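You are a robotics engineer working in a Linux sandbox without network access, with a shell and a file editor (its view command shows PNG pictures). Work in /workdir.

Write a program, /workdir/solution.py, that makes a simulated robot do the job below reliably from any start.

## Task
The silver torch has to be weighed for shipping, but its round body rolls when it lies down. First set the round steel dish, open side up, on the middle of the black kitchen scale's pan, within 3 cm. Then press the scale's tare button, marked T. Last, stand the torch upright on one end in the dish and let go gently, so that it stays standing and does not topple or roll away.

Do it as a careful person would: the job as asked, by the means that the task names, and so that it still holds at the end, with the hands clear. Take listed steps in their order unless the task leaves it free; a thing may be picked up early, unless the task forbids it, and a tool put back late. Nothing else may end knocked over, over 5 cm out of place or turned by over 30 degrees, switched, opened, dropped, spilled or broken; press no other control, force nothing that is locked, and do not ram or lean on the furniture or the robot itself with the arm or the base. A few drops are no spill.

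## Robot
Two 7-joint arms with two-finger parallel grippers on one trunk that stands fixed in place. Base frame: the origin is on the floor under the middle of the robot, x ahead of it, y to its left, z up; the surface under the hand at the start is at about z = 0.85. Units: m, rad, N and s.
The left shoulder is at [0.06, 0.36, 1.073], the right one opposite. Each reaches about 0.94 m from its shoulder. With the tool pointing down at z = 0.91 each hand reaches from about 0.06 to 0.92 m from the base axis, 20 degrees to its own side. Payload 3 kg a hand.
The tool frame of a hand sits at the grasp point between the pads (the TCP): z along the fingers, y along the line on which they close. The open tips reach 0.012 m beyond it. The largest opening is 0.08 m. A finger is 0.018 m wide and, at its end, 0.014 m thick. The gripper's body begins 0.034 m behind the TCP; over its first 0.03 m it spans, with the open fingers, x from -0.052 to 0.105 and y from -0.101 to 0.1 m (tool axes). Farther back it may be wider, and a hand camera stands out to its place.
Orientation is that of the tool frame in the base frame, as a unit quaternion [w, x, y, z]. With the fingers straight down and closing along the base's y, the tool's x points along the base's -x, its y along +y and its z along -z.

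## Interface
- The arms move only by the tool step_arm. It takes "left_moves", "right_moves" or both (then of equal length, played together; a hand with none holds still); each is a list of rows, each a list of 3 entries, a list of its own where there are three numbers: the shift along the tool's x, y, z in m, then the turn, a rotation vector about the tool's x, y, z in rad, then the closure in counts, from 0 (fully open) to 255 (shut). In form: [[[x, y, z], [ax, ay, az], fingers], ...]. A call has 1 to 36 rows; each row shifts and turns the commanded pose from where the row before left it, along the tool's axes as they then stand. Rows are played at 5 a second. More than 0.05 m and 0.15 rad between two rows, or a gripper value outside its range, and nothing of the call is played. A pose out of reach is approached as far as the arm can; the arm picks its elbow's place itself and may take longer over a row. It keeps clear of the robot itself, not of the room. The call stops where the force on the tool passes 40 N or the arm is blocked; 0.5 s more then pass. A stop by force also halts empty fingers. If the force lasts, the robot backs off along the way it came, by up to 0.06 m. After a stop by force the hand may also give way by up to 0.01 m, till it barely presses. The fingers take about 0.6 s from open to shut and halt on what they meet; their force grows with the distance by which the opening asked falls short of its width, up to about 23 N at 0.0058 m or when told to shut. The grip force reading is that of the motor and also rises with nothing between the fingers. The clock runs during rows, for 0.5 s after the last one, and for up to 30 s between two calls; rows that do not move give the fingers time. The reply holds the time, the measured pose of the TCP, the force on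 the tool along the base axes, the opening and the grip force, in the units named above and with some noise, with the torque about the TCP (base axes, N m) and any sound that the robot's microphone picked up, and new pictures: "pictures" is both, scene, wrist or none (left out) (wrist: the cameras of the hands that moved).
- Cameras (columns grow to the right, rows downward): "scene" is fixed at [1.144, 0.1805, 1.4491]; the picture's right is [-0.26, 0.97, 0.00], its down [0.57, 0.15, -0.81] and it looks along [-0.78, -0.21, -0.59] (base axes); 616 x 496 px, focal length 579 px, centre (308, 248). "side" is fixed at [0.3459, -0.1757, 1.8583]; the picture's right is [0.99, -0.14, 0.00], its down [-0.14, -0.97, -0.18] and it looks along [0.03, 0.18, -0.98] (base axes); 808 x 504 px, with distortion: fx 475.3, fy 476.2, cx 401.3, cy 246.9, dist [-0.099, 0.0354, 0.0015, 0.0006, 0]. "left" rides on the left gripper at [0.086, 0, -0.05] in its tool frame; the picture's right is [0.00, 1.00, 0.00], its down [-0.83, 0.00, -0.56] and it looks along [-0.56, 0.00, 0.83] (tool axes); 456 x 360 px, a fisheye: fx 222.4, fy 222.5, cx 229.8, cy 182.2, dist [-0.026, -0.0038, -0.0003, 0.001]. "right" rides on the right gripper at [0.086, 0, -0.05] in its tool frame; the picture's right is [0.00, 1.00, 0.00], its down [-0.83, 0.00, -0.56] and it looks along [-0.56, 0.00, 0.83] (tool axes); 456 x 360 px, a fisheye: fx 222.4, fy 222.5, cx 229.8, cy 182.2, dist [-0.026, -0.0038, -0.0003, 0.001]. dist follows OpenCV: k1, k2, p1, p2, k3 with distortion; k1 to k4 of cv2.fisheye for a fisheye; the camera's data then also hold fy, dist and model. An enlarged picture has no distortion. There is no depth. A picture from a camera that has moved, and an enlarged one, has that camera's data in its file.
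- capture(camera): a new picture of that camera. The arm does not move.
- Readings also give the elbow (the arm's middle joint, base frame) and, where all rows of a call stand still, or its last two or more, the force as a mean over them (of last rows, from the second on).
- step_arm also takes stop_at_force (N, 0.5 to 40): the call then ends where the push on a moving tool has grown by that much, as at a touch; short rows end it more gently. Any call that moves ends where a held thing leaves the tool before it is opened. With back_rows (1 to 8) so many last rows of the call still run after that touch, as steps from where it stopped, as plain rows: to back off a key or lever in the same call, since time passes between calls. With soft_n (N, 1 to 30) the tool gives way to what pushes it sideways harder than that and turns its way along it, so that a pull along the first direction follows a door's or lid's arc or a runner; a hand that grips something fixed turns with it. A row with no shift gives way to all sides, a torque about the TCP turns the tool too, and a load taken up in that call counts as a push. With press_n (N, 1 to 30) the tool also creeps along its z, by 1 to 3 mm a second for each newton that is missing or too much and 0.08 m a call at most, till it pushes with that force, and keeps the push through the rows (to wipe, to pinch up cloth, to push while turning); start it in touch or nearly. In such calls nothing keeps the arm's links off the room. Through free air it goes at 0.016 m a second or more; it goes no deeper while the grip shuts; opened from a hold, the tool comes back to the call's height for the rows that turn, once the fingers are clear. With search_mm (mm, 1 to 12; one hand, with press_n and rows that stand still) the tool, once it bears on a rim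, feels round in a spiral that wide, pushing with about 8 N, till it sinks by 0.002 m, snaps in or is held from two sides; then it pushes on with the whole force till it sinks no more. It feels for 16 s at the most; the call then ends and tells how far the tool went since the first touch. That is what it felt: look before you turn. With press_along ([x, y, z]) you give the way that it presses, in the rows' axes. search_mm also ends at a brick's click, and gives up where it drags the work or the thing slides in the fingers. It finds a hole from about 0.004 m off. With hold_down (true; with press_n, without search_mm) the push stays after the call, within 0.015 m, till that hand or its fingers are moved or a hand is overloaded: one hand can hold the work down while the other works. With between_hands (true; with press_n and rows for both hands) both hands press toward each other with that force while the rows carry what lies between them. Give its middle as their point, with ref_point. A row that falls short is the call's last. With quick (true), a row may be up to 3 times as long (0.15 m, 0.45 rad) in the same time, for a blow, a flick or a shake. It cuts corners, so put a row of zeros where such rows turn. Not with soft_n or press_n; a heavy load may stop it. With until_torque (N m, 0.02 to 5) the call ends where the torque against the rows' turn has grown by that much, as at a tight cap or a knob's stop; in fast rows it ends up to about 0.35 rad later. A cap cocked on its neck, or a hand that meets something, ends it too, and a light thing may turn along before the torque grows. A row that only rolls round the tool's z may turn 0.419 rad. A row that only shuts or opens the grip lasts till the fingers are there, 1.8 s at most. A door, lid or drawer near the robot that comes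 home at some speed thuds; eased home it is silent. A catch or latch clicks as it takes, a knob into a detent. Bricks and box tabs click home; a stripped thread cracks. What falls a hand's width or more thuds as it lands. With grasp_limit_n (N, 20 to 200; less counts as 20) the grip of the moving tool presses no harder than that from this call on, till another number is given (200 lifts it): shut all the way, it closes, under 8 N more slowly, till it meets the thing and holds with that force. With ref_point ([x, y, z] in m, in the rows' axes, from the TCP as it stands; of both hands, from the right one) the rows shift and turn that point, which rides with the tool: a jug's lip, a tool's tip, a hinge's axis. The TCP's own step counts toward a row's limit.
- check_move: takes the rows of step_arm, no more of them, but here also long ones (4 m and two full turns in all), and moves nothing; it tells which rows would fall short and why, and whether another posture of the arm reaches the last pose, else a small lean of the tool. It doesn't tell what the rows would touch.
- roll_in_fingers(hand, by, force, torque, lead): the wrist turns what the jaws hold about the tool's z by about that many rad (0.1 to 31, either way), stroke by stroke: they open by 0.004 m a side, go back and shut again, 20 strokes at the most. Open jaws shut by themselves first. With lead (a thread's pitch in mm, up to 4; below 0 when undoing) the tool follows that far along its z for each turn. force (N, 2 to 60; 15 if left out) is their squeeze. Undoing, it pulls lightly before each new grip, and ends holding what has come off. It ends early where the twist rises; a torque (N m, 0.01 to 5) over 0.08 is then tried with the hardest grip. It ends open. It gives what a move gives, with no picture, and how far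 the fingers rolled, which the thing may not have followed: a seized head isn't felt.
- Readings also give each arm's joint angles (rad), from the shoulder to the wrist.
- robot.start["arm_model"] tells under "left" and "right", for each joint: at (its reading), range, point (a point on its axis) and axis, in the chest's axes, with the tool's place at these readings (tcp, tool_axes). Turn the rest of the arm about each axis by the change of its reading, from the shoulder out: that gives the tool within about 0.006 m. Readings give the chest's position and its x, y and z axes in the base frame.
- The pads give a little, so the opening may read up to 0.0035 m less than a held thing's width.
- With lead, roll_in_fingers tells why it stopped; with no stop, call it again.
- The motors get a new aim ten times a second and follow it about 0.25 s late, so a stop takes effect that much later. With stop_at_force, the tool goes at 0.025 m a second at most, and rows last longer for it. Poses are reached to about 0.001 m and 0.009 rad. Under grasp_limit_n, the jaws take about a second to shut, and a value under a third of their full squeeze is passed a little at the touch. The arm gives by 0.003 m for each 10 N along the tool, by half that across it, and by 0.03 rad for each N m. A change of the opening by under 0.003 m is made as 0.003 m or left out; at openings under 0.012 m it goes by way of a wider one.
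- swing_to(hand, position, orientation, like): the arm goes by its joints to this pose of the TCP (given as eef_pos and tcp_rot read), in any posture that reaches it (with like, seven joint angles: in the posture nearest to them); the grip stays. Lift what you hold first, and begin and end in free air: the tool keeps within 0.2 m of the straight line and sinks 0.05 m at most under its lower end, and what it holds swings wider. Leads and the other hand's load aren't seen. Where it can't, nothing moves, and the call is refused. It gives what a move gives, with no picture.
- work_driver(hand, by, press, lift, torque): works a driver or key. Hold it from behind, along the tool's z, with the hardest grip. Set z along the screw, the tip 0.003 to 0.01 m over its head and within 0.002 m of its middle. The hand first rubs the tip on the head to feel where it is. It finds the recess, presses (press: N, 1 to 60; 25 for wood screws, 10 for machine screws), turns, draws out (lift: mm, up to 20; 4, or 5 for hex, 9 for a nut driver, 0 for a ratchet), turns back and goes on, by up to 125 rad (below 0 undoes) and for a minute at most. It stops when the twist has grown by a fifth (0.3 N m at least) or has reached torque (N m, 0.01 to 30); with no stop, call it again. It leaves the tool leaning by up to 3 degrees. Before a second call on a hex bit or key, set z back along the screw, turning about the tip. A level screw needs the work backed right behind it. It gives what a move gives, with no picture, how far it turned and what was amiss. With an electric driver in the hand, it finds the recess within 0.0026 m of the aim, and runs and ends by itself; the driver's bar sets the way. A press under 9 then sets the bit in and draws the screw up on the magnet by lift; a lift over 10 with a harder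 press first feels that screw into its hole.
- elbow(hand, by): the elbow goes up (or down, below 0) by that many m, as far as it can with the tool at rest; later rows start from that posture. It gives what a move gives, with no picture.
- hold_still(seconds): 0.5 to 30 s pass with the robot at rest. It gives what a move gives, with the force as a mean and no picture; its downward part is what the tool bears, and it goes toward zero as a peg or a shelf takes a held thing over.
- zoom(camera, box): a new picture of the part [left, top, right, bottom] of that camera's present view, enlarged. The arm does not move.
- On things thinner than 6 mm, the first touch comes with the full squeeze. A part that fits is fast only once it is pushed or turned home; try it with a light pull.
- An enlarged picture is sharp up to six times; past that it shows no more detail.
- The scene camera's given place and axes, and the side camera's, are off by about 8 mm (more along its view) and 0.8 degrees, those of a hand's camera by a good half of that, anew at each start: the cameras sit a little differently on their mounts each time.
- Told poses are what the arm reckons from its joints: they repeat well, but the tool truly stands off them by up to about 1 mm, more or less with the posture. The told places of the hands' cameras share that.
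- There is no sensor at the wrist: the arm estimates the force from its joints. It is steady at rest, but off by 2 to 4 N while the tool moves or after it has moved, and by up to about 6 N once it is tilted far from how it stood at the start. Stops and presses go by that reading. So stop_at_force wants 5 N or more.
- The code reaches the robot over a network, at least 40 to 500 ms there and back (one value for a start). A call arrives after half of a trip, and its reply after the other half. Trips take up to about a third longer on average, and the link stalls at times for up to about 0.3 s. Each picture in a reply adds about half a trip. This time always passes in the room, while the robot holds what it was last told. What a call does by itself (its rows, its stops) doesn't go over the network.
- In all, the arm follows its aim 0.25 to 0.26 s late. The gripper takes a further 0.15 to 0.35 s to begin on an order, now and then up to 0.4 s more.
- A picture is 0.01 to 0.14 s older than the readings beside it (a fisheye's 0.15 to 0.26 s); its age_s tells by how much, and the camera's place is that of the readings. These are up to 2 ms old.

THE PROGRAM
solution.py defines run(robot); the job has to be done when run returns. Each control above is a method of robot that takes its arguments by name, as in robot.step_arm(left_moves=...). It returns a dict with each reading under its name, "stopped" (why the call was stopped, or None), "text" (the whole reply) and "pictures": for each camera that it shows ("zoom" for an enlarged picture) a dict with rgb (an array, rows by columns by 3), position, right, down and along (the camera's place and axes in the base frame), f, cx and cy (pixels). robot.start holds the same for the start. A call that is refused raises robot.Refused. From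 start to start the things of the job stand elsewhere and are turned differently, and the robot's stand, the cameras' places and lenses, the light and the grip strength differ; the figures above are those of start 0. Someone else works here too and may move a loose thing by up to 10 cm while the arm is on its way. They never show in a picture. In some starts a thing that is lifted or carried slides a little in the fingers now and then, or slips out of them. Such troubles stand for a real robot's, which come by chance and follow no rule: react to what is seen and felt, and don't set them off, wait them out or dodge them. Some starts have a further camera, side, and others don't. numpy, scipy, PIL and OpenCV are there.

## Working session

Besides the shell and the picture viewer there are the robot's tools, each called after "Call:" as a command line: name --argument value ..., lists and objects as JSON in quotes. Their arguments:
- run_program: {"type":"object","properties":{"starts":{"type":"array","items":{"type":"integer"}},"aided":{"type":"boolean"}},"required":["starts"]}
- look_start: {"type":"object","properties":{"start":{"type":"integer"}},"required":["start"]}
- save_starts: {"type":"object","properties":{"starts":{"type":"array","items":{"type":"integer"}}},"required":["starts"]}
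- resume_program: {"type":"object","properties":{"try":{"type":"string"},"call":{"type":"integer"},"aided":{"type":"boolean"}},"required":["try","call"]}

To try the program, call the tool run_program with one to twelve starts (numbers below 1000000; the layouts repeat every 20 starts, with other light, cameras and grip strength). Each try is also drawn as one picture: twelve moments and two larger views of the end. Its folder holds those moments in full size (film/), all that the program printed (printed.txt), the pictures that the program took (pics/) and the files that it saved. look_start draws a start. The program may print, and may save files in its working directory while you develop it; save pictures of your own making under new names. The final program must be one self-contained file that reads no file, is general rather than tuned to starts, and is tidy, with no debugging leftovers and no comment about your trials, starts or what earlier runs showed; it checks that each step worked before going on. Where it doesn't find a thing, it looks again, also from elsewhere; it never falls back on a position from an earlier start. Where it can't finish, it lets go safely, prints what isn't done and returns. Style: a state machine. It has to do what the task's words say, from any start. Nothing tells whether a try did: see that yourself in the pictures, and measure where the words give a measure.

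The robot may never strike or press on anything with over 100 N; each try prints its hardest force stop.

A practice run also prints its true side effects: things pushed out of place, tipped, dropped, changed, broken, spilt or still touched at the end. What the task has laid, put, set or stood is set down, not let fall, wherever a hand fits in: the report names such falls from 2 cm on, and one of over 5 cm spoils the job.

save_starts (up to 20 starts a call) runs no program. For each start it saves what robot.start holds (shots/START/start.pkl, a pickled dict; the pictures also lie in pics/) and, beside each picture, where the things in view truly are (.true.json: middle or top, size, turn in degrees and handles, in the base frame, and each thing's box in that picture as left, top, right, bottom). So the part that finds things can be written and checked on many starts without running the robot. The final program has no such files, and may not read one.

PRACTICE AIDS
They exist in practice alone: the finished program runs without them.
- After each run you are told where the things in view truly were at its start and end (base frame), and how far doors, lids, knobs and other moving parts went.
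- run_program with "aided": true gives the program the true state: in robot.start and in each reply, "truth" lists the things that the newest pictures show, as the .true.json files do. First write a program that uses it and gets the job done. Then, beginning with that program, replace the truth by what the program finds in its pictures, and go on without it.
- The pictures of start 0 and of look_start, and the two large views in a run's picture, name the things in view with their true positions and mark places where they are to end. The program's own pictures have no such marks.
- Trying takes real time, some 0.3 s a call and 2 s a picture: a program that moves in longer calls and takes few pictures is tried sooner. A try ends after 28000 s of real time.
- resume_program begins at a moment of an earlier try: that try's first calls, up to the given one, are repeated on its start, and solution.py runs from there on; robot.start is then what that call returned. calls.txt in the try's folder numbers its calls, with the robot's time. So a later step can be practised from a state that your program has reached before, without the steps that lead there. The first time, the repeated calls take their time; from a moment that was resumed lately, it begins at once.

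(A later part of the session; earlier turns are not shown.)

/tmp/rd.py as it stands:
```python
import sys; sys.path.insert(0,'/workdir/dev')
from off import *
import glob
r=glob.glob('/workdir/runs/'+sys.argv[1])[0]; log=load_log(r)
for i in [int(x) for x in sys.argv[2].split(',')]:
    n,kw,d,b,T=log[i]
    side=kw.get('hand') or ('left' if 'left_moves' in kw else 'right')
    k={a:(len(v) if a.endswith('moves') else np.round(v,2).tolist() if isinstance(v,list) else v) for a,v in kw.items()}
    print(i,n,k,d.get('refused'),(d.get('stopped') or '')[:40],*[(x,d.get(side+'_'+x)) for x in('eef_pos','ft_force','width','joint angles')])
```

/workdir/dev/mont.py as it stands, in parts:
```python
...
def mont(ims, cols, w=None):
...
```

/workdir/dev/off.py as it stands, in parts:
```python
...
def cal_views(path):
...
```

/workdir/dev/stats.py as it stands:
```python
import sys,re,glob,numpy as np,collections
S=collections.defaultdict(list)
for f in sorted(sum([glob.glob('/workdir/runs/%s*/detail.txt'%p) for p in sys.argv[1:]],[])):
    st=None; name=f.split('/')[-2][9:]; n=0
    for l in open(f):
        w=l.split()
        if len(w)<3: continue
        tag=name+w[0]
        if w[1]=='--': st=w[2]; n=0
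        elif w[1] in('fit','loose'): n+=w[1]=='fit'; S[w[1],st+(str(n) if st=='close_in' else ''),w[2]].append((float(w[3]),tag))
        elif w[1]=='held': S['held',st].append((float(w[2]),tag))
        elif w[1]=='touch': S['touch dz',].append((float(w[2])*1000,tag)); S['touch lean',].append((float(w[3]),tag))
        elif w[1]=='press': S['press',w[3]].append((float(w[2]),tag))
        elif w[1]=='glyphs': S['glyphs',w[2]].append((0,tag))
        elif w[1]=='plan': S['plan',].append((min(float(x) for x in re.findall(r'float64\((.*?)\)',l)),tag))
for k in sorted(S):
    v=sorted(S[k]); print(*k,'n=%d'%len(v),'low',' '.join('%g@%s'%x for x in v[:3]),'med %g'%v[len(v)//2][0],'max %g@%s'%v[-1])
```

Call:
run_program --starts '[5302,5404,5507,5609,5710,5812,5913,6014]'

```text
start 5302: the program ran to its end; ended at 186 s after 134 calls; force stops 0; side effects: none; picture: runs/032_start5302/film.png
truly, at the start (base frame, m): steel parts dish middle [0.442, 0.217, 0.871], turned 60.0 degrees; kitchen scale pan top [0.728, 0.131, 0.868], turned -87.0 degrees; kitchen scale tare button middle [0.627, 0.071, 0.869], slid to -0.0 (shut 0.0, open 0.002); torch middle [0.461, -0.023, 0.872], turned 176.0 degrees; parts dish top [0.442, 0.217, 0.864], turned 60.0 degrees; pen middle [0.69, 0.27, 0.855], turned -10.0 degrees; grey laptop right key middle [0.725, 0.423, 0.873], slid to -0.0 (shut 0.0, open 0.002); grey laptop down key middle [0.725, 0.441, 0.873], slid to -0.0 (shut 0.0, open 0.002); grey laptop end key middle [0.742, 0.423, 0.873], slid to -0.0 (shut 0.0, open 0.002); grey laptop up key middle [0.724, 0.459, 0.873], slid to -0.0 (shut 0.0, open 0.002); demo flyer middle [0.485, 0.52, 0.85], its own corners [[0.4, 0.423, 0.85], [0.548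, 0.408, 0.85], [0.57, 0.617, 0.85], [0.422, 0.632, 0.85]], 100% lying open; grey laptop left key middle [0.724, 0.477, 0.873], slid to -0.0 (shut 0.0, open 0.002); grey laptop shift key middle [0.742, 0.457, 0.873], slid to -0.0 (shut 0.0, open 0.002); grey laptop pgdn key middle [0.76, 0.423, 0.873], slid to -0.0 (shut 0.0, open 0.002); grey laptop ctrl key middle [0.724, 0.494, 0.873], slid to -0.0 (shut 0.0, open 0.002); rubber stamp middle [0.63, -0.04, 0.889], turned -82.0 degrees
truly, at the end (base frame, m): steel parts dish middle [0.729, 0.128, 0.889], turned 66.0 degrees; kitchen scale pan top [0.728, 0.131, 0.868], turned -87.0 degrees; kitchen scale tare button middle [0.627, 0.071, 0.869], slid to -0.0 (shut 0.0, open 0.002); torch middle [0.719, 0.129, 0.964], turned -20.0 degrees; parts dish top [0.729, 0.128, 0.882], turned 66.0 degrees; water bottle middle [0.64, -0.46, 0.956], turned -70.0 degrees; index card middle [0.63, -0.32, 0.851], turned -85.0 degrees; pen middle [0.69, 0.27, 0.855], turned -10.0 degrees; demo flyer middle [0.485, 0.52, 0.85], its own corners [[0.4, 0.423, 0.85], [0.548, 0.408, 0.85], [0.57, 0.617, 0.85], [0.422, 0.632, 0.85]], 100% lying open; rubber stamp middle [0.63, -0.04, 0.889], turned -82.0 degrees; ink pad middle [0.69, -0.14, 0.858], turned -94.0 degrees
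truly, parts that move: kitchen scale tare button slides from 0 (shut) to 2 (open) mm: -0 at the start, -0 to 1.5 on the way, -0 at the end; grey laptop right key slides from 0 (shut) to 2 (open) mm: -0 at the start, -0 to -0 on the way, -0 at the end; grey laptop down key slides from 0 (shut) to 2 (open) mm: -0 at the start, -0 to -0 on the way, -0 at the end; grey laptop end key slides from 0 (shut) to 2 (open) mm: -0 at the start, -0 to -0 on the way, -0 at the end; grey laptop up key slides from 0 (shut) to 2 (open) mm: -0 at the start, -0 to -0 on the way, -0 at the end; grey laptop left key slides from 0 (shut) to 2 (open) mm: -0 at the start, -0 to -0 on the way, -0 at the end; grey laptop shift key slides from 0 (shut) to 2 (open) mm: -0 at the start, -0 to -0 on the way, -0 at the end; grey laptop pgdn key slides from 0 (shut) to 2 (open) mm: -0 at the start, -0 to -0 on the way, -0 at the end
Done: the dish is on the pan, the scale is tared and the torch stands in the dish.

start 5404: the program ran to its end; ended at 226 s after 141 calls; force stops 0; side effects: none; picture: runs/032_start5404/film.png
truly, at the start (base frame, m): steel parts dish middle [0.457, 0.1, 0.871], turned -131.0 degrees; kitchen scale pan top [0.728, 0.181, 0.868], turned -87.0 degrees; kitchen scale tare button middle [0.627, 0.12, 0.869], slid to -0.0 (shut 0.0, open 0.002); torch middle [0.483, -0.161, 0.872], turned -2.0 degrees; parts dish top [0.457, 0.1, 0.864], turned -131.0 degrees; lid middle [0.64, -0.41, 1.06], turned -70.0 degrees; water bottle middle [0.64, -0.41, 0.956], turned -70.0 degrees; index card middle [0.63, -0.27, 0.851], turned -85.0 degrees; ink pad middle [0.69, -0.09, 0.858], turned -94.0 degrees; pencil middle [0.873, -0.067, 0.927],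 turned -90.0 degrees; pencil middle [0.887, -0.067, 0.927], turned -90.0 degrees; rubber stamp middle [0.63, 0.01, 0.889], turned -82.0 degrees; pen middle [0.69, 0.32, 0.855], turned -10.0 degrees; grey laptop right key middle [0.725, 0.473, 0.873], slid to -0.0 (shut 0.0, open 0.002); grey laptop down key middle [0.725, 0.491, 0.873], slid to -0.0 (shut 0.0, open 0.002); pen pot middle [0.88, -0.05, 0.899], turned -90.0 degrees
truly, at the end (base frame, m): steel parts dish middle [0.727, 0.182, 0.889], turned -98.0 degrees; kitchen scale pan top [0.728, 0.181, 0.868], turned -87.0 degrees; kitchen scale tare button middle [0.627, 0.12, 0.869], slid to -0.0 (shut 0.0, open 0.002); torch middle [0.718, 0.187, 0.964], turned -20.0 degrees; parts dish top [0.727, 0.182, 0.882], turned -98.0 degrees; lid middle [0.64, -0.41, 1.06], turned -70.0 degrees; water bottle middle [0.64, -0.41, 0.956], turned -70.0 degrees; index card middle [0.63, -0.27, 0.851], turned -85.0 degrees; pen middle [0.69, 0.32, 0.855], turned -10.0 degrees; rubber stamp middle [0.63, 0.01, 0.889], turned -82.0 degrees; kitchen scale middle [0.71, 0.18, 0.859], turned -87.0 degrees; ink pad middle [0.69, -0.09, 0.858], turned -94.0 degrees
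truly, parts that move: kitchen scale tare button slides from 0 (shut) to 2 (open) mm: -0 at the start, -0 to 1.4 on the way, -0 at the end; grey laptop right key slides from 0 (shut) to 2 (open) mm: -0 at the start, -0 to -0 on the way, -0 at the end; grey laptop down key slides from 0 (shut) to 2 (open) mm: -0 at the start, -0 to -0 on the way, -0 at the end; grey laptop end key slides from 0 (shut) to 2 (open) mm: -0 at the start, -0 to -0 on the way, -0 at the end; grey laptop pgdn key slides from 0 (shut) to 2 (open) mm: -0 at the start, -0 to -0 on the way, -0 at the end; grey laptop shift key slides from 0 (shut) to 2 (open) mm: -0 at the start, -0 to -0 on the way, -0 at the end; grey laptop up key slides from 0 (shut) to 2 (open) mm: -0 at the start, -0 to -0 on the way, -0 at the end; grey laptop left key slides from 0 (shut) to 2 (open) mm: -0 at the start, -0 to -0 on the way, -0 at the end
Done: the dish is on the pan, the scale is tared and the torch stands in the dish.

start 5507: the program ran to its end; ended at 553 s after 296 calls; force stops 0; side effects: none; picture: runs/032_start5507/film.png
truly, at the start (base frame, m): steel parts dish middle [0.359, 0.132, 0.871], turned 89.0 degrees; kitchen scale pan top [0.628, 0.131, 0.868], turned -87.0 degrees; kitchen scale tare button middle [0.527, 0.071, 0.869], slid to -0.0 (shut 0.0, open 0.002); torch middle [0.342, -0.072, 0.872], turned -79.0 degrees; parts dish top [0.359, 0.132, 0.864], turned 89.0 degrees; rubber stamp middle [0.53, -0.04, 0.889], turned -82.0 degrees; ink pad middle [0.59, -0.14, 0.858], turned -94.0 degrees; pen middle [0.59, 0.27, 0.855], turned -10.0 degrees; pencil middle [0.773, -0.117, 0.927], turned -90.0 degrees; pencil middle [0.787, -0.117, 0.927],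 turned -90.0 degrees; grey laptop right key middle [0.625, 0.423, 0.873], slid to -0.0 (shut 0.0, open 0.002); grey laptop down key middle [0.625, 0.441, 0.873], slid to -0.0 (shut 0.0, open 0.002); grey laptop end key middle [0.642, 0.423, 0.873], slid to -0.0 (shut 0.0, open 0.002); grey laptop up key middle [0.624, 0.459, 0.873], slid to -0.0 (shut 0.0, open 0.002); pen pot middle [0.78, -0.1, 0.899], turned -90.0 degrees; grey laptop pgdn key middle [0.66, 0.423, 0.873], slid to -0.0 (shut 0.0, open 0.002)
truly, at the end (base frame, m): steel parts dish middle [0.631, 0.132, 0.889], turned 90.0 degrees; kitchen scale pan top [0.628, 0.131, 0.868], turned -87.0 degrees; kitchen scale tare button middle [0.527, 0.071, 0.869], slid to -0.0 (shut 0.0, open 0.002); torch middle [0.632, 0.134, 0.964], turned -98.0 degrees; parts dish top [0.631, 0.132, 0.882], turned 90.0 degrees; lid middle [0.54, -0.46, 1.06], turned -70.0 degrees; water bottle middle [0.54, -0.46, 0.956], turned -70.0 degrees; index card middle [0.53, -0.32, 0.851], turned -85.0 degrees; pen middle [0.59, 0.27, 0.855], turned -10.0 degrees; ink pad middle [0.59, -0.14, 0.858], turned -94.0 degrees; rubber stamp middle [0.53, -0.04, 0.889], turned -82.0 degrees; kitchen scale middle [0.61, 0.13, 0.859], turned -87.0 degrees; demo flyer middle [0.385, 0.52, 0.85], its own corners [[0.3, 0.423, 0.85], [0.448, 0.408, 0.85], [0.47, 0.617, 0.85], [0.322, 0.632, 0.85]], 100% lying open; grey laptop shift key middle [0.642, 0.457, 0.873], slid to -0.0 (shut 0.0, open 0.002); grey laptop enter key middle [0.66, 0.452, 0.873], slid to -0.0 (shut 0.0, open 0.002)
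truly, parts that move: kitchen scale tare button slides from 0 (shut) to 2 (open) mm: -0 at the start, -0 to 1.5 on the way, -0 at the end; grey laptop right key slides from 0 (shut) to 2 (open) mm: -0 at the start, -0 to -0 on the way, -0 at the end; grey laptop down key slides from 0 (shut) to 2 (open) mm: -0 at the start, -0 to -0 on the way, -0 at the end; grey laptop end key slides from 0 (shut) to 2 (open) mm: -0 at the start, -0 to -0 on the way, -0 at the end; grey laptop up key slides from 0 (shut) to 2 (open) mm: -0 at the start, -0 to -0 on the way, -0 at the end; grey laptop pgdn key slides from 0 (shut) to 2 (open) mm: -0 at the start, -0 to -0 on the way, -0 at the end; grey laptop shift key slides from 0 (shut) to 2 (open) mm: -0 at the start, -0 to -0 on the way, -0 at the end; grey laptop enter key slides from 0 (shut) to 2 (open) mm: -0 at the start, -0 to -0 on the way, -0 at the end
Setback in survey: the torch was not found
Setback in carry: the dish is no longer seen to lie well in the fingers
The dish is not where it was seen before.
The dish is not where it was seen before.
Setback in carry: the load has slipped out of the fingers
Setback in carry: the load has slipped out of the fingers
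Setback in carry: the load has slipped out of the fingers
Done: the dish is on the pan, the scale is tared and the torch stands in the dish.

start 5609: the program ran to its end; ended at 185 s after 134 calls; force stops 0; side effects: none; picture: runs/032_start5609/film.png
truly, at the start (base frame, m): steel parts dish middle [0.411, 0.05, 0.871], turned -173.0 degrees; kitchen scale pan top [0.678, 0.131, 0.868], turned -87.0 degrees; kitchen scale tare button middle [0.577, 0.07, 0.869], slid to -0.0 (shut 0.0, open 0.002); torch middle [0.407, -0.14, 0.872], turned 46.0 degrees; parts dish top [0.411, 0.05, 0.864], turned -173.0 degrees; lid middle [0.59, -0.46, 1.06], turned -70.0 degrees; pen middle [0.64, 0.27, 0.855], turned -10.0 degrees; kitchen scale middle [0.66, 0.13, 0.859], turned -87.0 degrees; index card middle [0.58, -0.32, 0.851], turned -85.0 degrees; water bottle middle [0.59, -0.46, 0.956], turned -70.0 degrees; ink pad middle [0.64, -0.14, 0.858], turned -94.0 degrees; rubber stamp middle [0.58, -0.04, 0.889], turned -82.0 degrees; grey laptop right key middle [0.675, 0.423, 0.873], slid to -0.0 (shut 0.0, open 0.002); grey laptop end key middle [0.693, 0.423, 0.873], slid to -0.0 (shut 0.0, open 0.002); grey laptop down key middle [0.675, 0.441, 0.873], slid to -0.0 (shut 0.0, open 0.002); pencil middle [0.823, -0.117, 0.927], turned -90.0 degrees
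truly, at the end (base frame, m): steel parts dish middle [0.678, 0.132, 0.889], turned -140.0 degrees; kitchen scale pan top [0.678, 0.131, 0.868], turned -87.0 degrees; kitchen scale tare button middle [0.577, 0.07, 0.869], slid to -0.0 (shut 0.0, open 0.002); torch middle [0.673, 0.133, 0.964], turned -22.0 degrees; parts dish top [0.678, 0.132, 0.882], turned -140.0 degrees; lid middle [0.59, -0.46, 1.06], turned -70.0 degrees; water bottle middle [0.59, -0.46, 0.956], turned -70.0 degrees; index card middle [0.58, -0.32, 0.851], turned -85.0 degrees; pen middle [0.64, 0.27, 0.855], turned -10.0 degrees; ink pad middle [0.64, -0.14, 0.858], turned -94.0 degrees; rubber stamp middle [0.58, -0.04, 0.889], turned -82.0 degrees; demo flyer middle [0.435, 0.52, 0.85], its own corners [[0.351, 0.423, 0.85], [0.498, 0.408, 0.85], [0.52, 0.617, 0.85], [0.373, 0.632, 0.85]], 100% lying open; kitchen scale middle [0.66, 0.13, 0.859], turned -87.0 degrees; grey laptop right key middle [0.675, 0.423, 0.873], slid to -0.0 (shut 0.0, open 0.002); grey laptop down key middle [0.675, 0.441, 0.873], slid to -0.0 (shut 0.0, open 0.002)
truly, parts that move: kitchen scale tare button slides from 0 (shut) to 2 (open) mm: -0 at the start, -0 to 1.6 on the way, -0 at the end; grey laptop right key slides from 0 (shut) to 2 (open) mm: -0 at the start, -0 to -0 on the way, -0 at the end; grey laptop end key slides from 0 (shut) to 2 (open) mm: -0 at the start, -0 to -0 on the way, -0 at the end; grey laptop down key slides from 0 (shut) to 2 (open) mm: -0 at the start, -0 to -0 on the way, -0 at the end; grey laptop pgdn key slides from 0 (shut) to 2 (open) mm: -0 at the start, -0 to -0 on the way, -0 at the end; grey laptop up key slides from 0 (shut) to 2 (open) mm: -0 at the start, -0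 to -0 on the way, -0 at the end; grey laptop pgup key slides from 0 (shut) to 2 (open) mm: -0 at the start, -0 to -0 on the way, -0 at the end; grey laptop shift key slides from 0 (shut) to 2 (open) mm: -0 at the start, -0 to -0 on the way, -0 at the end
Done: the dish is on the pan, the scale is tared and the torch stands in the dish.

start 5710: the program ran to its end; ended at 228 s after 175 calls; force stops 0; side effects: none; picture: runs/032_start5710/film.png
truly, at the start (base frame, m): steel parts dish middle [0.404, 0.145, 0.871], turned -14.0 degrees; kitchen scale pan top [0.678, 0.131, 0.868], turned -87.0 degrees; kitchen scale tare button middle [0.577, 0.07, 0.869], slid to -0.0 (shut 0.0, open 0.002); torch middle [0.403, -0.147, 0.872], turned 168.0 degrees; parts dish top [0.404, 0.145, 0.864], turned -14.0 degrees; rubber stamp middle [0.58, -0.04, 0.889], turned -82.0 degrees; ink pad middle [0.64, -0.14, 0.858], turned -94.0 degrees; pencil middle [0.823, -0.117, 0.927], turned -90.0 degrees; pencil middle [0.837, -0.117, 0.927], turned -90.0 degrees; index card middle [0.58, -0.32, 0.851], turned -85.0 degrees; pen pot middle [0.83, -0.1, 0.899], turned -90.0 degrees; grey laptop right key middle [0.675, 0.423, 0.873], slid to -0.0 (shut 0.0, open 0.002); grey laptop down key middle [0.675, 0.441, 0.873], slid to -0.0 (shut 0.0, open 0.002); grey laptop up key middle [0.674, 0.459, 0.873], slid to -0.0 (shut 0.0, open 0.002); grey laptop end key middle [0.693, 0.423, 0.873], slid to -0.0 (shut 0.0, open 0.002); grey laptop left key middle [0.674, 0.476, 0.873], slid to -0.0 (shut 0.0, open 0.002)
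truly, at the end (base frame, m): steel parts dish middle [0.685, 0.136, 0.889], turned -31.0 degrees; kitchen scale pan top [0.678, 0.131, 0.868], turned -87.0 degrees; kitchen scale tare button middle [0.577, 0.07, 0.869], slid to -0.0 (shut 0.0, open 0.002); torch middle [0.69, 0.134, 0.964], turned -19.0 degrees; parts dish top [0.685, 0.136, 0.882], turned -31.0 degrees; lid middle [0.59, -0.46, 1.06], turned -70.0 degrees; water bottle middle [0.59, -0.46, 0.956], turned -70.0 degrees; index card middle [0.58, -0.32, 0.851], turned -85.0 degrees; pen middle [0.64, 0.27, 0.855], turned -10.0 degrees; ink pad middle [0.64, -0.14, 0.858], turned -94.0 degrees; rubber stamp middle [0.58, -0.04, 0.889], turned -82.0 degrees; demo flyer middle [0.435, 0.52, 0.85], its own corners [[0.351, 0.423, 0.85], [0.498, 0.408, 0.85], [0.52, 0.617, 0.85], [0.373, 0.632, 0.85]], 100% lying open; kitchen scale middle [0.66, 0.13, 0.859], turned -87.0 degrees; grey laptop right key middle [0.675, 0.423, 0.873], slid to -0.0 (shut 0.0, open 0.002); grey laptop down key middle [0.675, 0.441, 0.873], slid to -0.0 (shut 0.0, open 0.002)
truly, parts that move: kitchen scale tare button slides from 0 (shut) to 2 (open) mm: -0 at the start, -0 to 1.6 on the way, -0 at the end; grey laptop right key slides from 0 (shut) to 2 (open) mm: -0 at the start, -0 to -0 on the way, -0 at the end; grey laptop down key slides from 0 (shut) to 2 (open) mm: -0 at the start, -0 to -0 on the way, -0 at the end; grey laptop up key slides from 0 (shut) to 2 (open) mm: -0 at the start, -0 to -0 on the way, -0 at the end; grey laptop end key slides from 0 (shut) to 2 (open) mm: -0 at the start, -0 to -0 on the way, -0 at the end; grey laptop left key slides from 0 (shut) to 2 (open) mm: -0 at the start, -0 to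 -0 on the way, -0 at the end; grey laptop pgdn key slides from 0 (shut) to 2 (open) mm: -0 at the start, -0 to -0 on the way, -0 at the end; grey laptop shift key slides from 0 (shut) to 2 (open) mm: -0 at the start, -0 to -0 on the way, -0 at the end
The dish is not where it was seen before.
Setback in carry: the dish is no longer seen to lie well in the fingers
Setback in recover: the load has slipped out of the fingers
Done: the dish is on the pan, the scale is tared and the torch stands in the dish.

start 5812: the program ran to its end; ended at 221 s after 161 calls; force stops 0; side effects: none; picture: runs/032_start5812/film.png
truly, at the start (base frame, m): steel parts dish middle [0.455, 0.032, 0.871], turned -179.0 degrees; kitchen scale pan top [0.678, 0.181, 0.868], turned -87.0 degrees; kitchen scale tare button middle [0.577, 0.12, 0.869], slid to -0.0 (shut 0.0, open 0.002); torch middle [0.397, -0.237, 0.872], turned 8.0 degrees; parts dish top [0.455, 0.032, 0.864], turned -179.0 degrees; lid middle [0.59, -0.41, 1.06], turned -70.0 degrees; water bottle middle [0.59, -0.41, 0.956], turned -70.0 degrees; index card middle [0.58, -0.27, 0.851], turned -85.0 degrees; ink pad middle [0.64, -0.09, 0.858], turned -94.0 degrees; pen middle [0.64, 0.32, 0.855], turned -10.0 degrees; pencil middle [0.823, -0.067, 0.927], turned -90.0 degrees; pencil middle [0.837, -0.067, 0.927], turned -90.0 degrees; kitchen scale middle [0.66, 0.18, 0.859], turned -87.0 degrees; leaflet tray middle [0.85, -0.3, 0.882], turned -92.0 degrees; pen pot middle [0.83, -0.05, 0.899], turned -90.0 degrees; rubber stamp middle [0.58, 0.01, 0.889], turned -82.0 degrees
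truly, at the end (base frame, m): steel parts dish middle [0.679, 0.177, 0.889], turned -151.0 degrees; kitchen scale pan top [0.678, 0.181, 0.868], turned -87.0 degrees; kitchen scale tare button middle [0.577, 0.12, 0.869], slid to -0.0 (shut 0.0, open 0.002); torch middle [0.677, 0.177, 0.964], turned -89.0 degrees; parts dish top [0.679, 0.177, 0.882], turned -151.0 degrees; lid middle [0.59, -0.41, 1.06], turned -70.0 degrees; water bottle middle [0.59, -0.41, 0.956], turned -70.0 degrees; index card middle [0.58, -0.27, 0.851], turned -85.0 degrees; pen middle [0.64, 0.32, 0.855], turned -10.0 degrees; kitchen scale middle [0.66, 0.18, 0.859], turned -87.0 degrees; ink pad middle [0.64, -0.09, 0.858], turned -94.0 degrees; rubber stamp middle [0.58, 0.01, 0.889], turned -82.0 degrees
truly, parts that move: kitchen scale tare button slides from 0 (shut) to 2 (open) mm: -0 at the start, -0 to 1.5 on the way, -0 at the end; grey laptop right key slides from 0 (shut) to 2 (open) mm: -0 at the start, -0 to -0 on the way, -0 at the end; grey laptop end key slides from 0 (shut) to 2 (open) mm: -0 at the start, -0 to -0 on the way, -0 at the end; grey laptop down key slides from 0 (shut) to 2 (open) mm: -0 at the start, -0 to -0 on the way, -0 at the end; grey laptop pgdn key slides from 0 (shut) to 2 (open) mm: -0 at the start, -0 to -0 on the way, -0 at the end; grey laptop up key slides from 0 (shut) to 2 (open) mm: -0 at the start, -0 to -0 on the way, -0 at the end; grey laptop shift key slides from 0 (shut) to 2 (open) mm: -0 at the start, -0 to -0 on the way, -0 at the end; grey laptop pgup key slides from 0 (shut) to 2 (open) mm: -0 at the start, -0 to -0 on the way, -0 at the end
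Setback in carry: the torch has slipped out of the fingers
Done: the dish is on the pan, the scale is tared and the torch stands in the dish.

start 5913: the program ran to its end; ended at 233 s after 135 calls; force stops 0; side effects: none; picture: runs/032_start5913/film.png
truly, at the start (base frame, m): steel parts dish middle [0.391, 0.077, 0.871], turned -112.0 degrees; kitchen scale pan top [0.678, 0.081, 0.868], turned -87.0 degrees; kitchen scale tare button middle [0.577, 0.021, 0.869], slid to -0.0 (shut 0.0, open 0.002); torch middle [0.469, -0.224, 0.872], turned -71.0 degrees; parts dish top [0.391, 0.077, 0.864], turned -112.0 degrees; pen middle [0.64, 0.22, 0.855], turned -10.0 degrees; rubber stamp middle [0.58, -0.09, 0.889], turned -82.0 degrees; grey laptop right key middle [0.675, 0.373, 0.873], slid to -0.0 (shut 0.0, open 0.002); grey laptop down key middle [0.675, 0.391, 0.873], slid to -0.0 (shut 0.0, open 0.002); grey laptop end key middle [0.692, 0.373, 0.873], slid to -0.0 (shut 0.0, open 0.002); grey laptop up key middle [0.674, 0.409, 0.873], slid to -0.0 (shut 0.0, open 0.002); grey laptop pgdn key middle [0.71, 0.373, 0.873], slid to -0.0 (shut 0.0, open 0.002); ink pad middle [0.64, -0.19, 0.858], turned -94.0 degrees; grey laptop shift key middle [0.692, 0.407, 0.873], slid to -0.0 (shut 0.0, open 0.002); grey laptop left key middle [0.674, 0.427, 0.873], slid to -0.0 (shut 0.0, open 0.002); lid middle [0.59, -0.51, 1.06], turned -70.0 degrees
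truly, at the end (base frame, m): steel parts dish middle [0.679, 0.081, 0.889], turned -131.0 degrees; kitchen scale pan top [0.678, 0.081, 0.868], turned -87.0 degrees; kitchen scale tare button middle [0.577, 0.021, 0.869], slid to -0.0 (shut 0.0, open 0.002); torch middle [0.674, 0.078, 0.964], turned 44.0 degrees; parts dish top [0.679, 0.081, 0.882], turned -131.0 degrees; lid middle [0.59, -0.51, 1.06], turned -70.0 degrees; rubber stamp middle [0.58, -0.09, 0.889], turned -82.0 degrees; index card middle [0.58, -0.37, 0.851], turned -85.0 degrees; demo flyer middle [0.435, 0.47, 0.85], its own corners [[0.35, 0.373, 0.85], [0.498, 0.358, 0.85], [0.52, 0.567, 0.85], [0.372, 0.582, 0.85]], 100% lying open; ink pad middle [0.64, -0.19, 0.858], turned -94.0 degrees; pen middle [0.64, 0.22, 0.855], turned -10.0 degrees; water bottle middle [0.59, -0.51, 0.956], turned -70.0 degrees; grey laptop right key middle [0.675, 0.373, 0.873], slid to -0.0 (shut 0.0, open 0.002); grey laptop down key middle [0.675, 0.391, 0.873], slid to -0.0 (shut 0.0, open 0.002); grey laptop up key middle [0.674, 0.409, 0.873], slid to -0.0 (shut 0.0, open 0.002); grey laptop end key middle [0.692, 0.373, 0.873], slid to -0.0 (shut 0.0, open 0.002)
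truly, parts that move: kitchen scale tare button slides from 0 (shut) to 2 (open) mm: -0 at the start, -0 to 1.5 on the way, -0 at the end; grey laptop right key slides from 0 (shut) to 2 (open) mm: -0 at the start, -0 to -0 on the way, -0 at the end; grey laptop down key slides from 0 (shut) to 2 (open) mm: -0 at the start, -0 to -0 on the way, -0 at the end; grey laptop end key slides from 0 (shut) to 2 (open) mm: -0 at the start, -0 to -0 on the way, -0 at the end; grey laptop up key slides from 0 (shut) to 2 (open) mm: -0 at the start, -0 to -0 on the way, -0 at the end; grey laptop pgdn key slides from 0 (shut) to 2 (open) mm: -0 at the start, -0 to -0 on the way, -0 at the end; grey laptop shift key slides from 0 (shut) to 2 (open) mm: -0 at the start, -0 to -0 on the way, -0 at the end; grey laptop left key slides from 0 (shut) to 2 (open) mm: -0 at the start, -0 to -0 on the way, -0 at the end
Done: the dish is on the pan, the scale is tared and the torch stands in the dish.

start 6014: the program ran to its end; ended at 176 s after 135 calls; force stops 0; side effects: none; picture: runs/032_start6014/film.png
truly, at the start (base frame, m): steel parts dish middle [0.528, 0.193, 0.871], turned -175.0 degrees; kitchen scale pan top [0.778, 0.131, 0.868], turned -87.0 degrees; kitchen scale tare button middle [0.677, 0.071, 0.869], slid to -0.0 (shut 0.0, open 0.002); torch middle [0.474, -0.276, 0.872], turned -132.0 degrees; parts dish top [0.528, 0.193, 0.864], turned -175.0 degrees; lid middle [0.69, -0.46, 1.06], turned -70.0 degrees; index card middle [0.68, -0.32, 0.851], turned -85.0 degrees; water bottle middle [0.69, -0.46, 0.956], turned -70.0 degrees; ink pad middle [0.74, -0.14, 0.858], turned -94.0 degrees; rubber stamp middle [0.68, -0.04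, 0.889], turned -82.0 degrees; demo flyer middle [0.535, 0.52, 0.85], its own corners [[0.45, 0.423, 0.85], [0.598, 0.408, 0.85], [0.62, 0.617, 0.85], [0.472, 0.632, 0.85]], 100% lying open; pen middle [0.74, 0.27, 0.855], turned -10.0 degrees; pencil middle [0.923, -0.117, 0.927], turned -90.0 degrees; pencil middle [0.937, -0.117, 0.927], turned -90.0 degrees; grey laptop right key middle [0.775, 0.423, 0.873], slid to -0.0 (shut 0.0, open 0.002); pen pot middle [0.93, -0.1, 0.899], turned -90.0 degrees
truly, at the end (base frame, m): steel parts dish middle [0.782, 0.128, 0.889], turned 126.0 degrees; kitchen scale pan top [0.778, 0.131, 0.868], turned -87.0 degrees; kitchen scale tare button middle [0.677, 0.071, 0.869], slid to -0.0 (shut 0.0, open 0.002); torch middle [0.775, 0.127, 0.964], turned 22.0 degrees; parts dish top [0.782, 0.128, 0.882], turned 126.0 degrees; lid middle [0.69, -0.46, 1.06], turned -70.0 degrees; water bottle middle [0.69, -0.46, 0.956], turned -70.0 degrees; index card middle [0.68, -0.32, 0.851], turned -85.0 degrees; demo flyer middle [0.535, 0.52, 0.85], its own corners [[0.45, 0.423, 0.85], [0.598, 0.408, 0.85], [0.62, 0.617, 0.85], [0.472, 0.632, 0.85]], 100% lying open
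truly, parts that move: kitchen scale tare button slides from 0 (shut) to 2 (open) mm: -0 at the start, -0 to 1.5 on the way, -0 at the end; grey laptop right key slides from 0 (shut) to 2 (open) mm: -0 at the start, -0 to -0 on the way, -0 at the end; grey laptop down key slides from 0 (shut) to 2 (open) mm: -0 at the start, -0 to -0 on the way, -0 at the end; grey laptop end key slides from 0 (shut) to 2 (open) mm: -0 at the start, -0 to -0 on the way, -0 at the end; grey laptop pgdn key slides from 0 (shut) to 2 (open) mm: -0 at the start, -0 to -0 on the way, -0 at the end; grey laptop up key slides from 0 (shut) to 2 (open) mm: -0 at the start, -0 to -0 on the way, -0 at the end; grey laptop pgup key slides from 0 (shut) to 2 (open) mm: -0 at the start, -0 to -0 on the way, -0 at the end; grey laptop shift key slides from 0 (shut) to 2 (open) mm: -0 at the start, -0 to -0 on the way, -0 at the end
Done: the dish is on the pan, the scale is tared and the torch stands in the dish.
```

```bash
cd /workdir; python dev/stats.py 032 | cut -c1-170; for s in 5507 5710; do echo; grep -B9 -A10 "no longer" runs/032_start$s/detail.txt | cut -c1-150; done
```

```text
fit close_in1 dish n=14 low 0.59@5710[14] 0.6@5710[27] 0.61@6014[13] med 0.73 max 0.79@5302[15]
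fit close_in1 scale n=8 low 0.66@5507[166] 0.69@5812[71] 0.7@5302[75] med 0.7 max 0.72@5913[74]
fit close_in1 torch n=11 low 0.45@5507[197] 0.49@5404[96] 0.49@5507[229] med 0.54 max 0.59@5302[97]
fit close_in2 dish n=13 low 0.58@5710[17] 0.6@5609[18] 0.61@5710[30] med 0.66 max 0.92@5913[17]
fit close_in2 scale n=8 low 0.5@5404[76] 0.54@6014[72] 0.55@5302[78] med 0.62 max 0.84@5710[113]
fit close_in2 torch n=11 low 0.39@6014[94] 0.44@5507[260] 0.46@5507[200] med 0.53 max 0.62@5507[230]
fit close_in3 dish n=1 low 0.16@5710[19] med 0.16 max 0.16@5710[19]
fit close_in3 scale n=1 low 0.54@5404[77] med 0.54 max 0.54@5404[77]
fit close_in3 torch n=2 low 0.47@5507[233] 0.47@6014[95] med 0.47 max 0.47@6014[95]
fit close_in4 dish n=1 low 0.64@5710[20] med 0.64 max 0.64@5710[20]
fit survey dish n=39 low 0.49@6014[134] 0.56@5913[134] 0.58@5302[133] med 0.77 max 0.88@5302[9]
fit survey scale n=39 low 0.56@5507[213] 0.56@5507[246] 0.56@5507[294] med 0.7 max 0.88@5507[98]
fit survey torch n=82 low 0.15@5507[22] 0.16@5507[190] 0.17@5507[158] med 0.41 max 0.76@5609[66]
held align n=16 low 0.72@5710[161] 0.73@5507[138] 0.74@5710[91] med 0.81 max 0.9@5913[121]
held carry n=212 low 0.36@5710[36] 0.37@5507[38] 0.47@5812[135] med 0.79 max 0.93@5302[36]
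held set_down n=16 low 0.59@5507[140] 0.73@5404[56] 0.76@6014[123] med 0.79 max 0.86@5913[123]
loose close_in1 torch n=1 low 0.25@5507[229] med 0.25 max 0.25@5507[229]
loose close_in2 torch n=1 low 0.34@6014[94] med 0.34 max 0.34@6014[94]
loose close_in3 dish n=3 low 0.17@5710[19] 0.19@5710[19] 0.24@5710[19] med 0.19 max 0.24@5710[19]
loose survey torch n=132 low -0.04@5913[8] -0.02@5507[190] -0.01@5507[215] med 0.29 max 0.51@5507[252]
plan n=33 low 4.4@5507[161] 4.6@5609[66] 4.6@5710[105] med 27.9 max 45.9@5302[10]
press True n=8 low 0.8806@5302[80] 0.8808@5913[79] 0.881@5609[76] med 0.8811 max 0.8825@6014[74]
touch dz n=16 low -1.5@5609[54] -0.9@5404[56] -0.5@5302[58] med 1.9 max 4.8@5812[149]
touch lean n=16 low 0.002@5404[129] 0.002@5913[57] 0.003@5507[284] med 0.006 max 0.01@5609[54]

[26] plan [np.float64(40.9), np.float64(42.4)] [ 0.4 -0.1  0.4  2.  -0.1  1.6  1.1] [ 0.028 -0.06   0.031] [(0.49, 0.27, 0.93, -22), (0.63, 0.13, 0.93
[29] -- close_in
[31] fit dish 0.77 [0.359 0.134 0.85 ] 0.0
[31] recheck dish 0.77 [0.    0.001 0.   ]
[34] fit dish 0.85 [0.357 0.131 0.85 ] 0.0
[34] recheck dish 0.85 [-0.001 -0.003  0.   ]
[34] -- take
[36] -- carry
[38] held 0.37 0.13 [-0.0104  0.0534  0.064 ] [ 0.07 -0.07  0.02]
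[38] Setback in carry: the dish is no longer seen to lie well in the fingers
[38] -- recover
[43] -- survey
[52] fit scale 0.81 [0.629 0.131 0.85 ] 0.0
[53] fit dish 0.79 [0.352 0.136 0.85 ] 0.0
[54] fit torch 0.55 [ 0.341 -0.077  0.869] 1.61
[54] -- choose
[54] -- approach
[54] plan [np.float64(37.7), np.float64(33.8)] [-0.2 -0.6  1.2  2.1  0.3  1.2 -0.6] [-0.066 -0.004  0.031] [(0.49, -0.0, 0.97, -22), (0.63, 0.13, 0.97
[57] -- close_in
[59] fit dish 0.74 [0.354 0.136 0.85 ] 0.0

[24] -- close_in
[27] fit dish 0.6 [0.429 0.219 0.85 ] 0.0
[27] recheck dish 0.59 [ 0.002 -0.002  0.   ]
[30] fit dish 0.61 [0.43  0.221 0.85 ] 0.0
[30] recheck dish 0.61 [0.001 0.002 0.   ]
[30] -- take
[32] -- carry
[34] held 0.77 0.59 [ 0.0004 -0.0563  0.0528] [-0.02 -0.01 -0.08]
[36] held 0.36 0.06 [-0.009  -0.0547  0.0598] [-0.05 -0.34  0.05]
[36] Setback in carry: the dish is no longer seen to lie well in the fingers
[36] -- recover
[37] Setback in recover: the load has slipped out of the fingers
[37] -- recover
[38] -- survey
[47] fit scale 0.78 [0.683 0.131 0.85 ] 0.0
[48] fit dish 0.81 [0.438 0.222 0.85 ] 0.0
[49] fit torch 0.75 [ 0.404 -0.147  0.869] 1.61
[49] -- choose
[49] -- approach
[49] plan [np.float64(38.9), np.float64(33.6)] [-0.   0.4  1.4  1.7 -0.7  1.3 -0.2] [-0.063 -0.02   0.031] [(0.52, 0.05, 0.97, -17), (0.68, 0.13, 0.97
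```

```bash
cd /workdir; python /tmp/rd.py 032_start5710 32,33,35,37,38; python /tmp/rd.py 032_start5507 36,37,39,40,41,42,43; python - <<'EOF'
import sys; sys.path.insert(0,'/workdir/dev')
from off import *
ims=[]
for s,want in((5710,(34,36)),(5507,(34,38))):
    for i,k,v,T in cal_views('/workdir/runs/032_start%d'%s):
        if i in want: ims.append(cv2.resize(v.rgb[:,:,::-1],None,fx=1.4,fy=1.4))
cv2.imwrite('/tmp/x.png',mont(ims,2))
EOF
```

```text
32 step_arm {'left_moves': 1} None  ('eef_pos', [0.4862, 0.2551, 0.8811]) ('ft_force', [-2.2, 0.0, -0.2]) ('width', 0.0043) ('joint angles', [0.78, 0.157, -0.597, 2.419, 0.396, 0.878, -1.157])
33 step_arm {'left_moves': 2} None  ('eef_pos', [0.4864, 0.2545, 0.9111]) ('ft_force', [-0.6, -0.9, -6.3]) ('width', 0.0041) ('joint angles', [0.792, 0.068, -0.611, 2.424, 0.295, 0.913, -1.051])
35 step_arm {'left_moves': 2} None  ('eef_pos', [0.4919, 0.2534, 0.9438]) ('ft_force', [1.2, 2.0, -0.7]) ('width', 0.0031) ('joint angles', [0.777, 0.028, -0.607, 2.361, 0.26, 1.038, -1.108])
37 step_arm {'left_moves': 5} None stopped in row 3 (left hand): the held t ('eef_pos', [0.49, 0.2523, 0.9979]) ('ft_force', [1.0, 0.0, -0.7]) ('width', 0.0) ('joint angles', [0.766, -0.084, -0.593, 2.318, 0.182, 1.164, -1.016])
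38 step_arm {'left_moves': 1} None  ('eef_pos', [0.49, 0.2524, 0.9981]) ('ft_force', [1.0, 0.0, -0.4]) ('width', 0.04) ('joint angles', [0.766, -0.084, -0.593, 2.318, 0.182, 1.166, -1.016])
36 step_arm {'left_moves': 1} None  ('eef_pos', [0.38, 0.069, 0.8818]) ('ft_force', [2.1, 2.6, 3.2]) ('width', 0.0026) ('joint angles', [0.374, 0.145, 0.408, 2.409, -0.253, 0.909, 1.3])
37 step_arm {'left_moves': 2} None  ('eef_pos', [0.3788, 0.0691, 0.9186]) ('ft_force', [0.6, 1.1, -7.1]) ('width', 0.0079) ('joint angles', [0.367, 0.042, 0.417, 2.416, -0.182, 0.967, 1.257])
39 step_arm {'left_moves': 7} None  ('eef_pos', [0.381, 0.0695, 1.0817]) ('ft_force', [1.4, 0.1, -4.3]) ('width', 0.0026) ('joint angles', [0.368, -0.188, 0.405, 2.199, -0.073, 1.408, 1.107])
40 step_arm {'left_moves': 36, 'stop_at_force': 8} None  ('eef_pos', [0.3805, 0.07, 1.0104]) ('ft_force', [1.1, -1.0, -2.2]) ('width', 0.0026) ('joint angles', [0.367, -0.112, 0.417, 2.313, -0.103, 1.225, 1.15])
41 step_arm {'left_moves': 36, 'stop_at_force': 8} None  ('eef_pos', [0.3803, 0.0716, 0.9382]) ('ft_force', [0.6, -0.5, -1.6]) ('width', 0.0026) ('joint angles', [0.363, 0.012, 0.421, 2.388, -0.166, 1.044, 1.216])
42 step_arm {'left_moves': 36, 'stop_at_force': 8} None stopped in row 30 (left hand): the force ('eef_pos', [0.3799, 0.0722, 0.8849]) ('ft_force', [1.8, -1.6, 1.4]) ('width', 0.0026) ('joint angles', [0.367, 0.136, 0.408, 2.409, -0.239, 0.927, 1.281])
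43 step_arm {'left_moves': 1} None  ('eef_pos', [0.3796, 0.0723, 0.8844]) ('ft_force', [1.4, -0.1, -0.5]) ('width', 0.0396) ('joint angles', [0.368, 0.133, 0.408, 2.416, -0.248, 0.915, 1.292])
```

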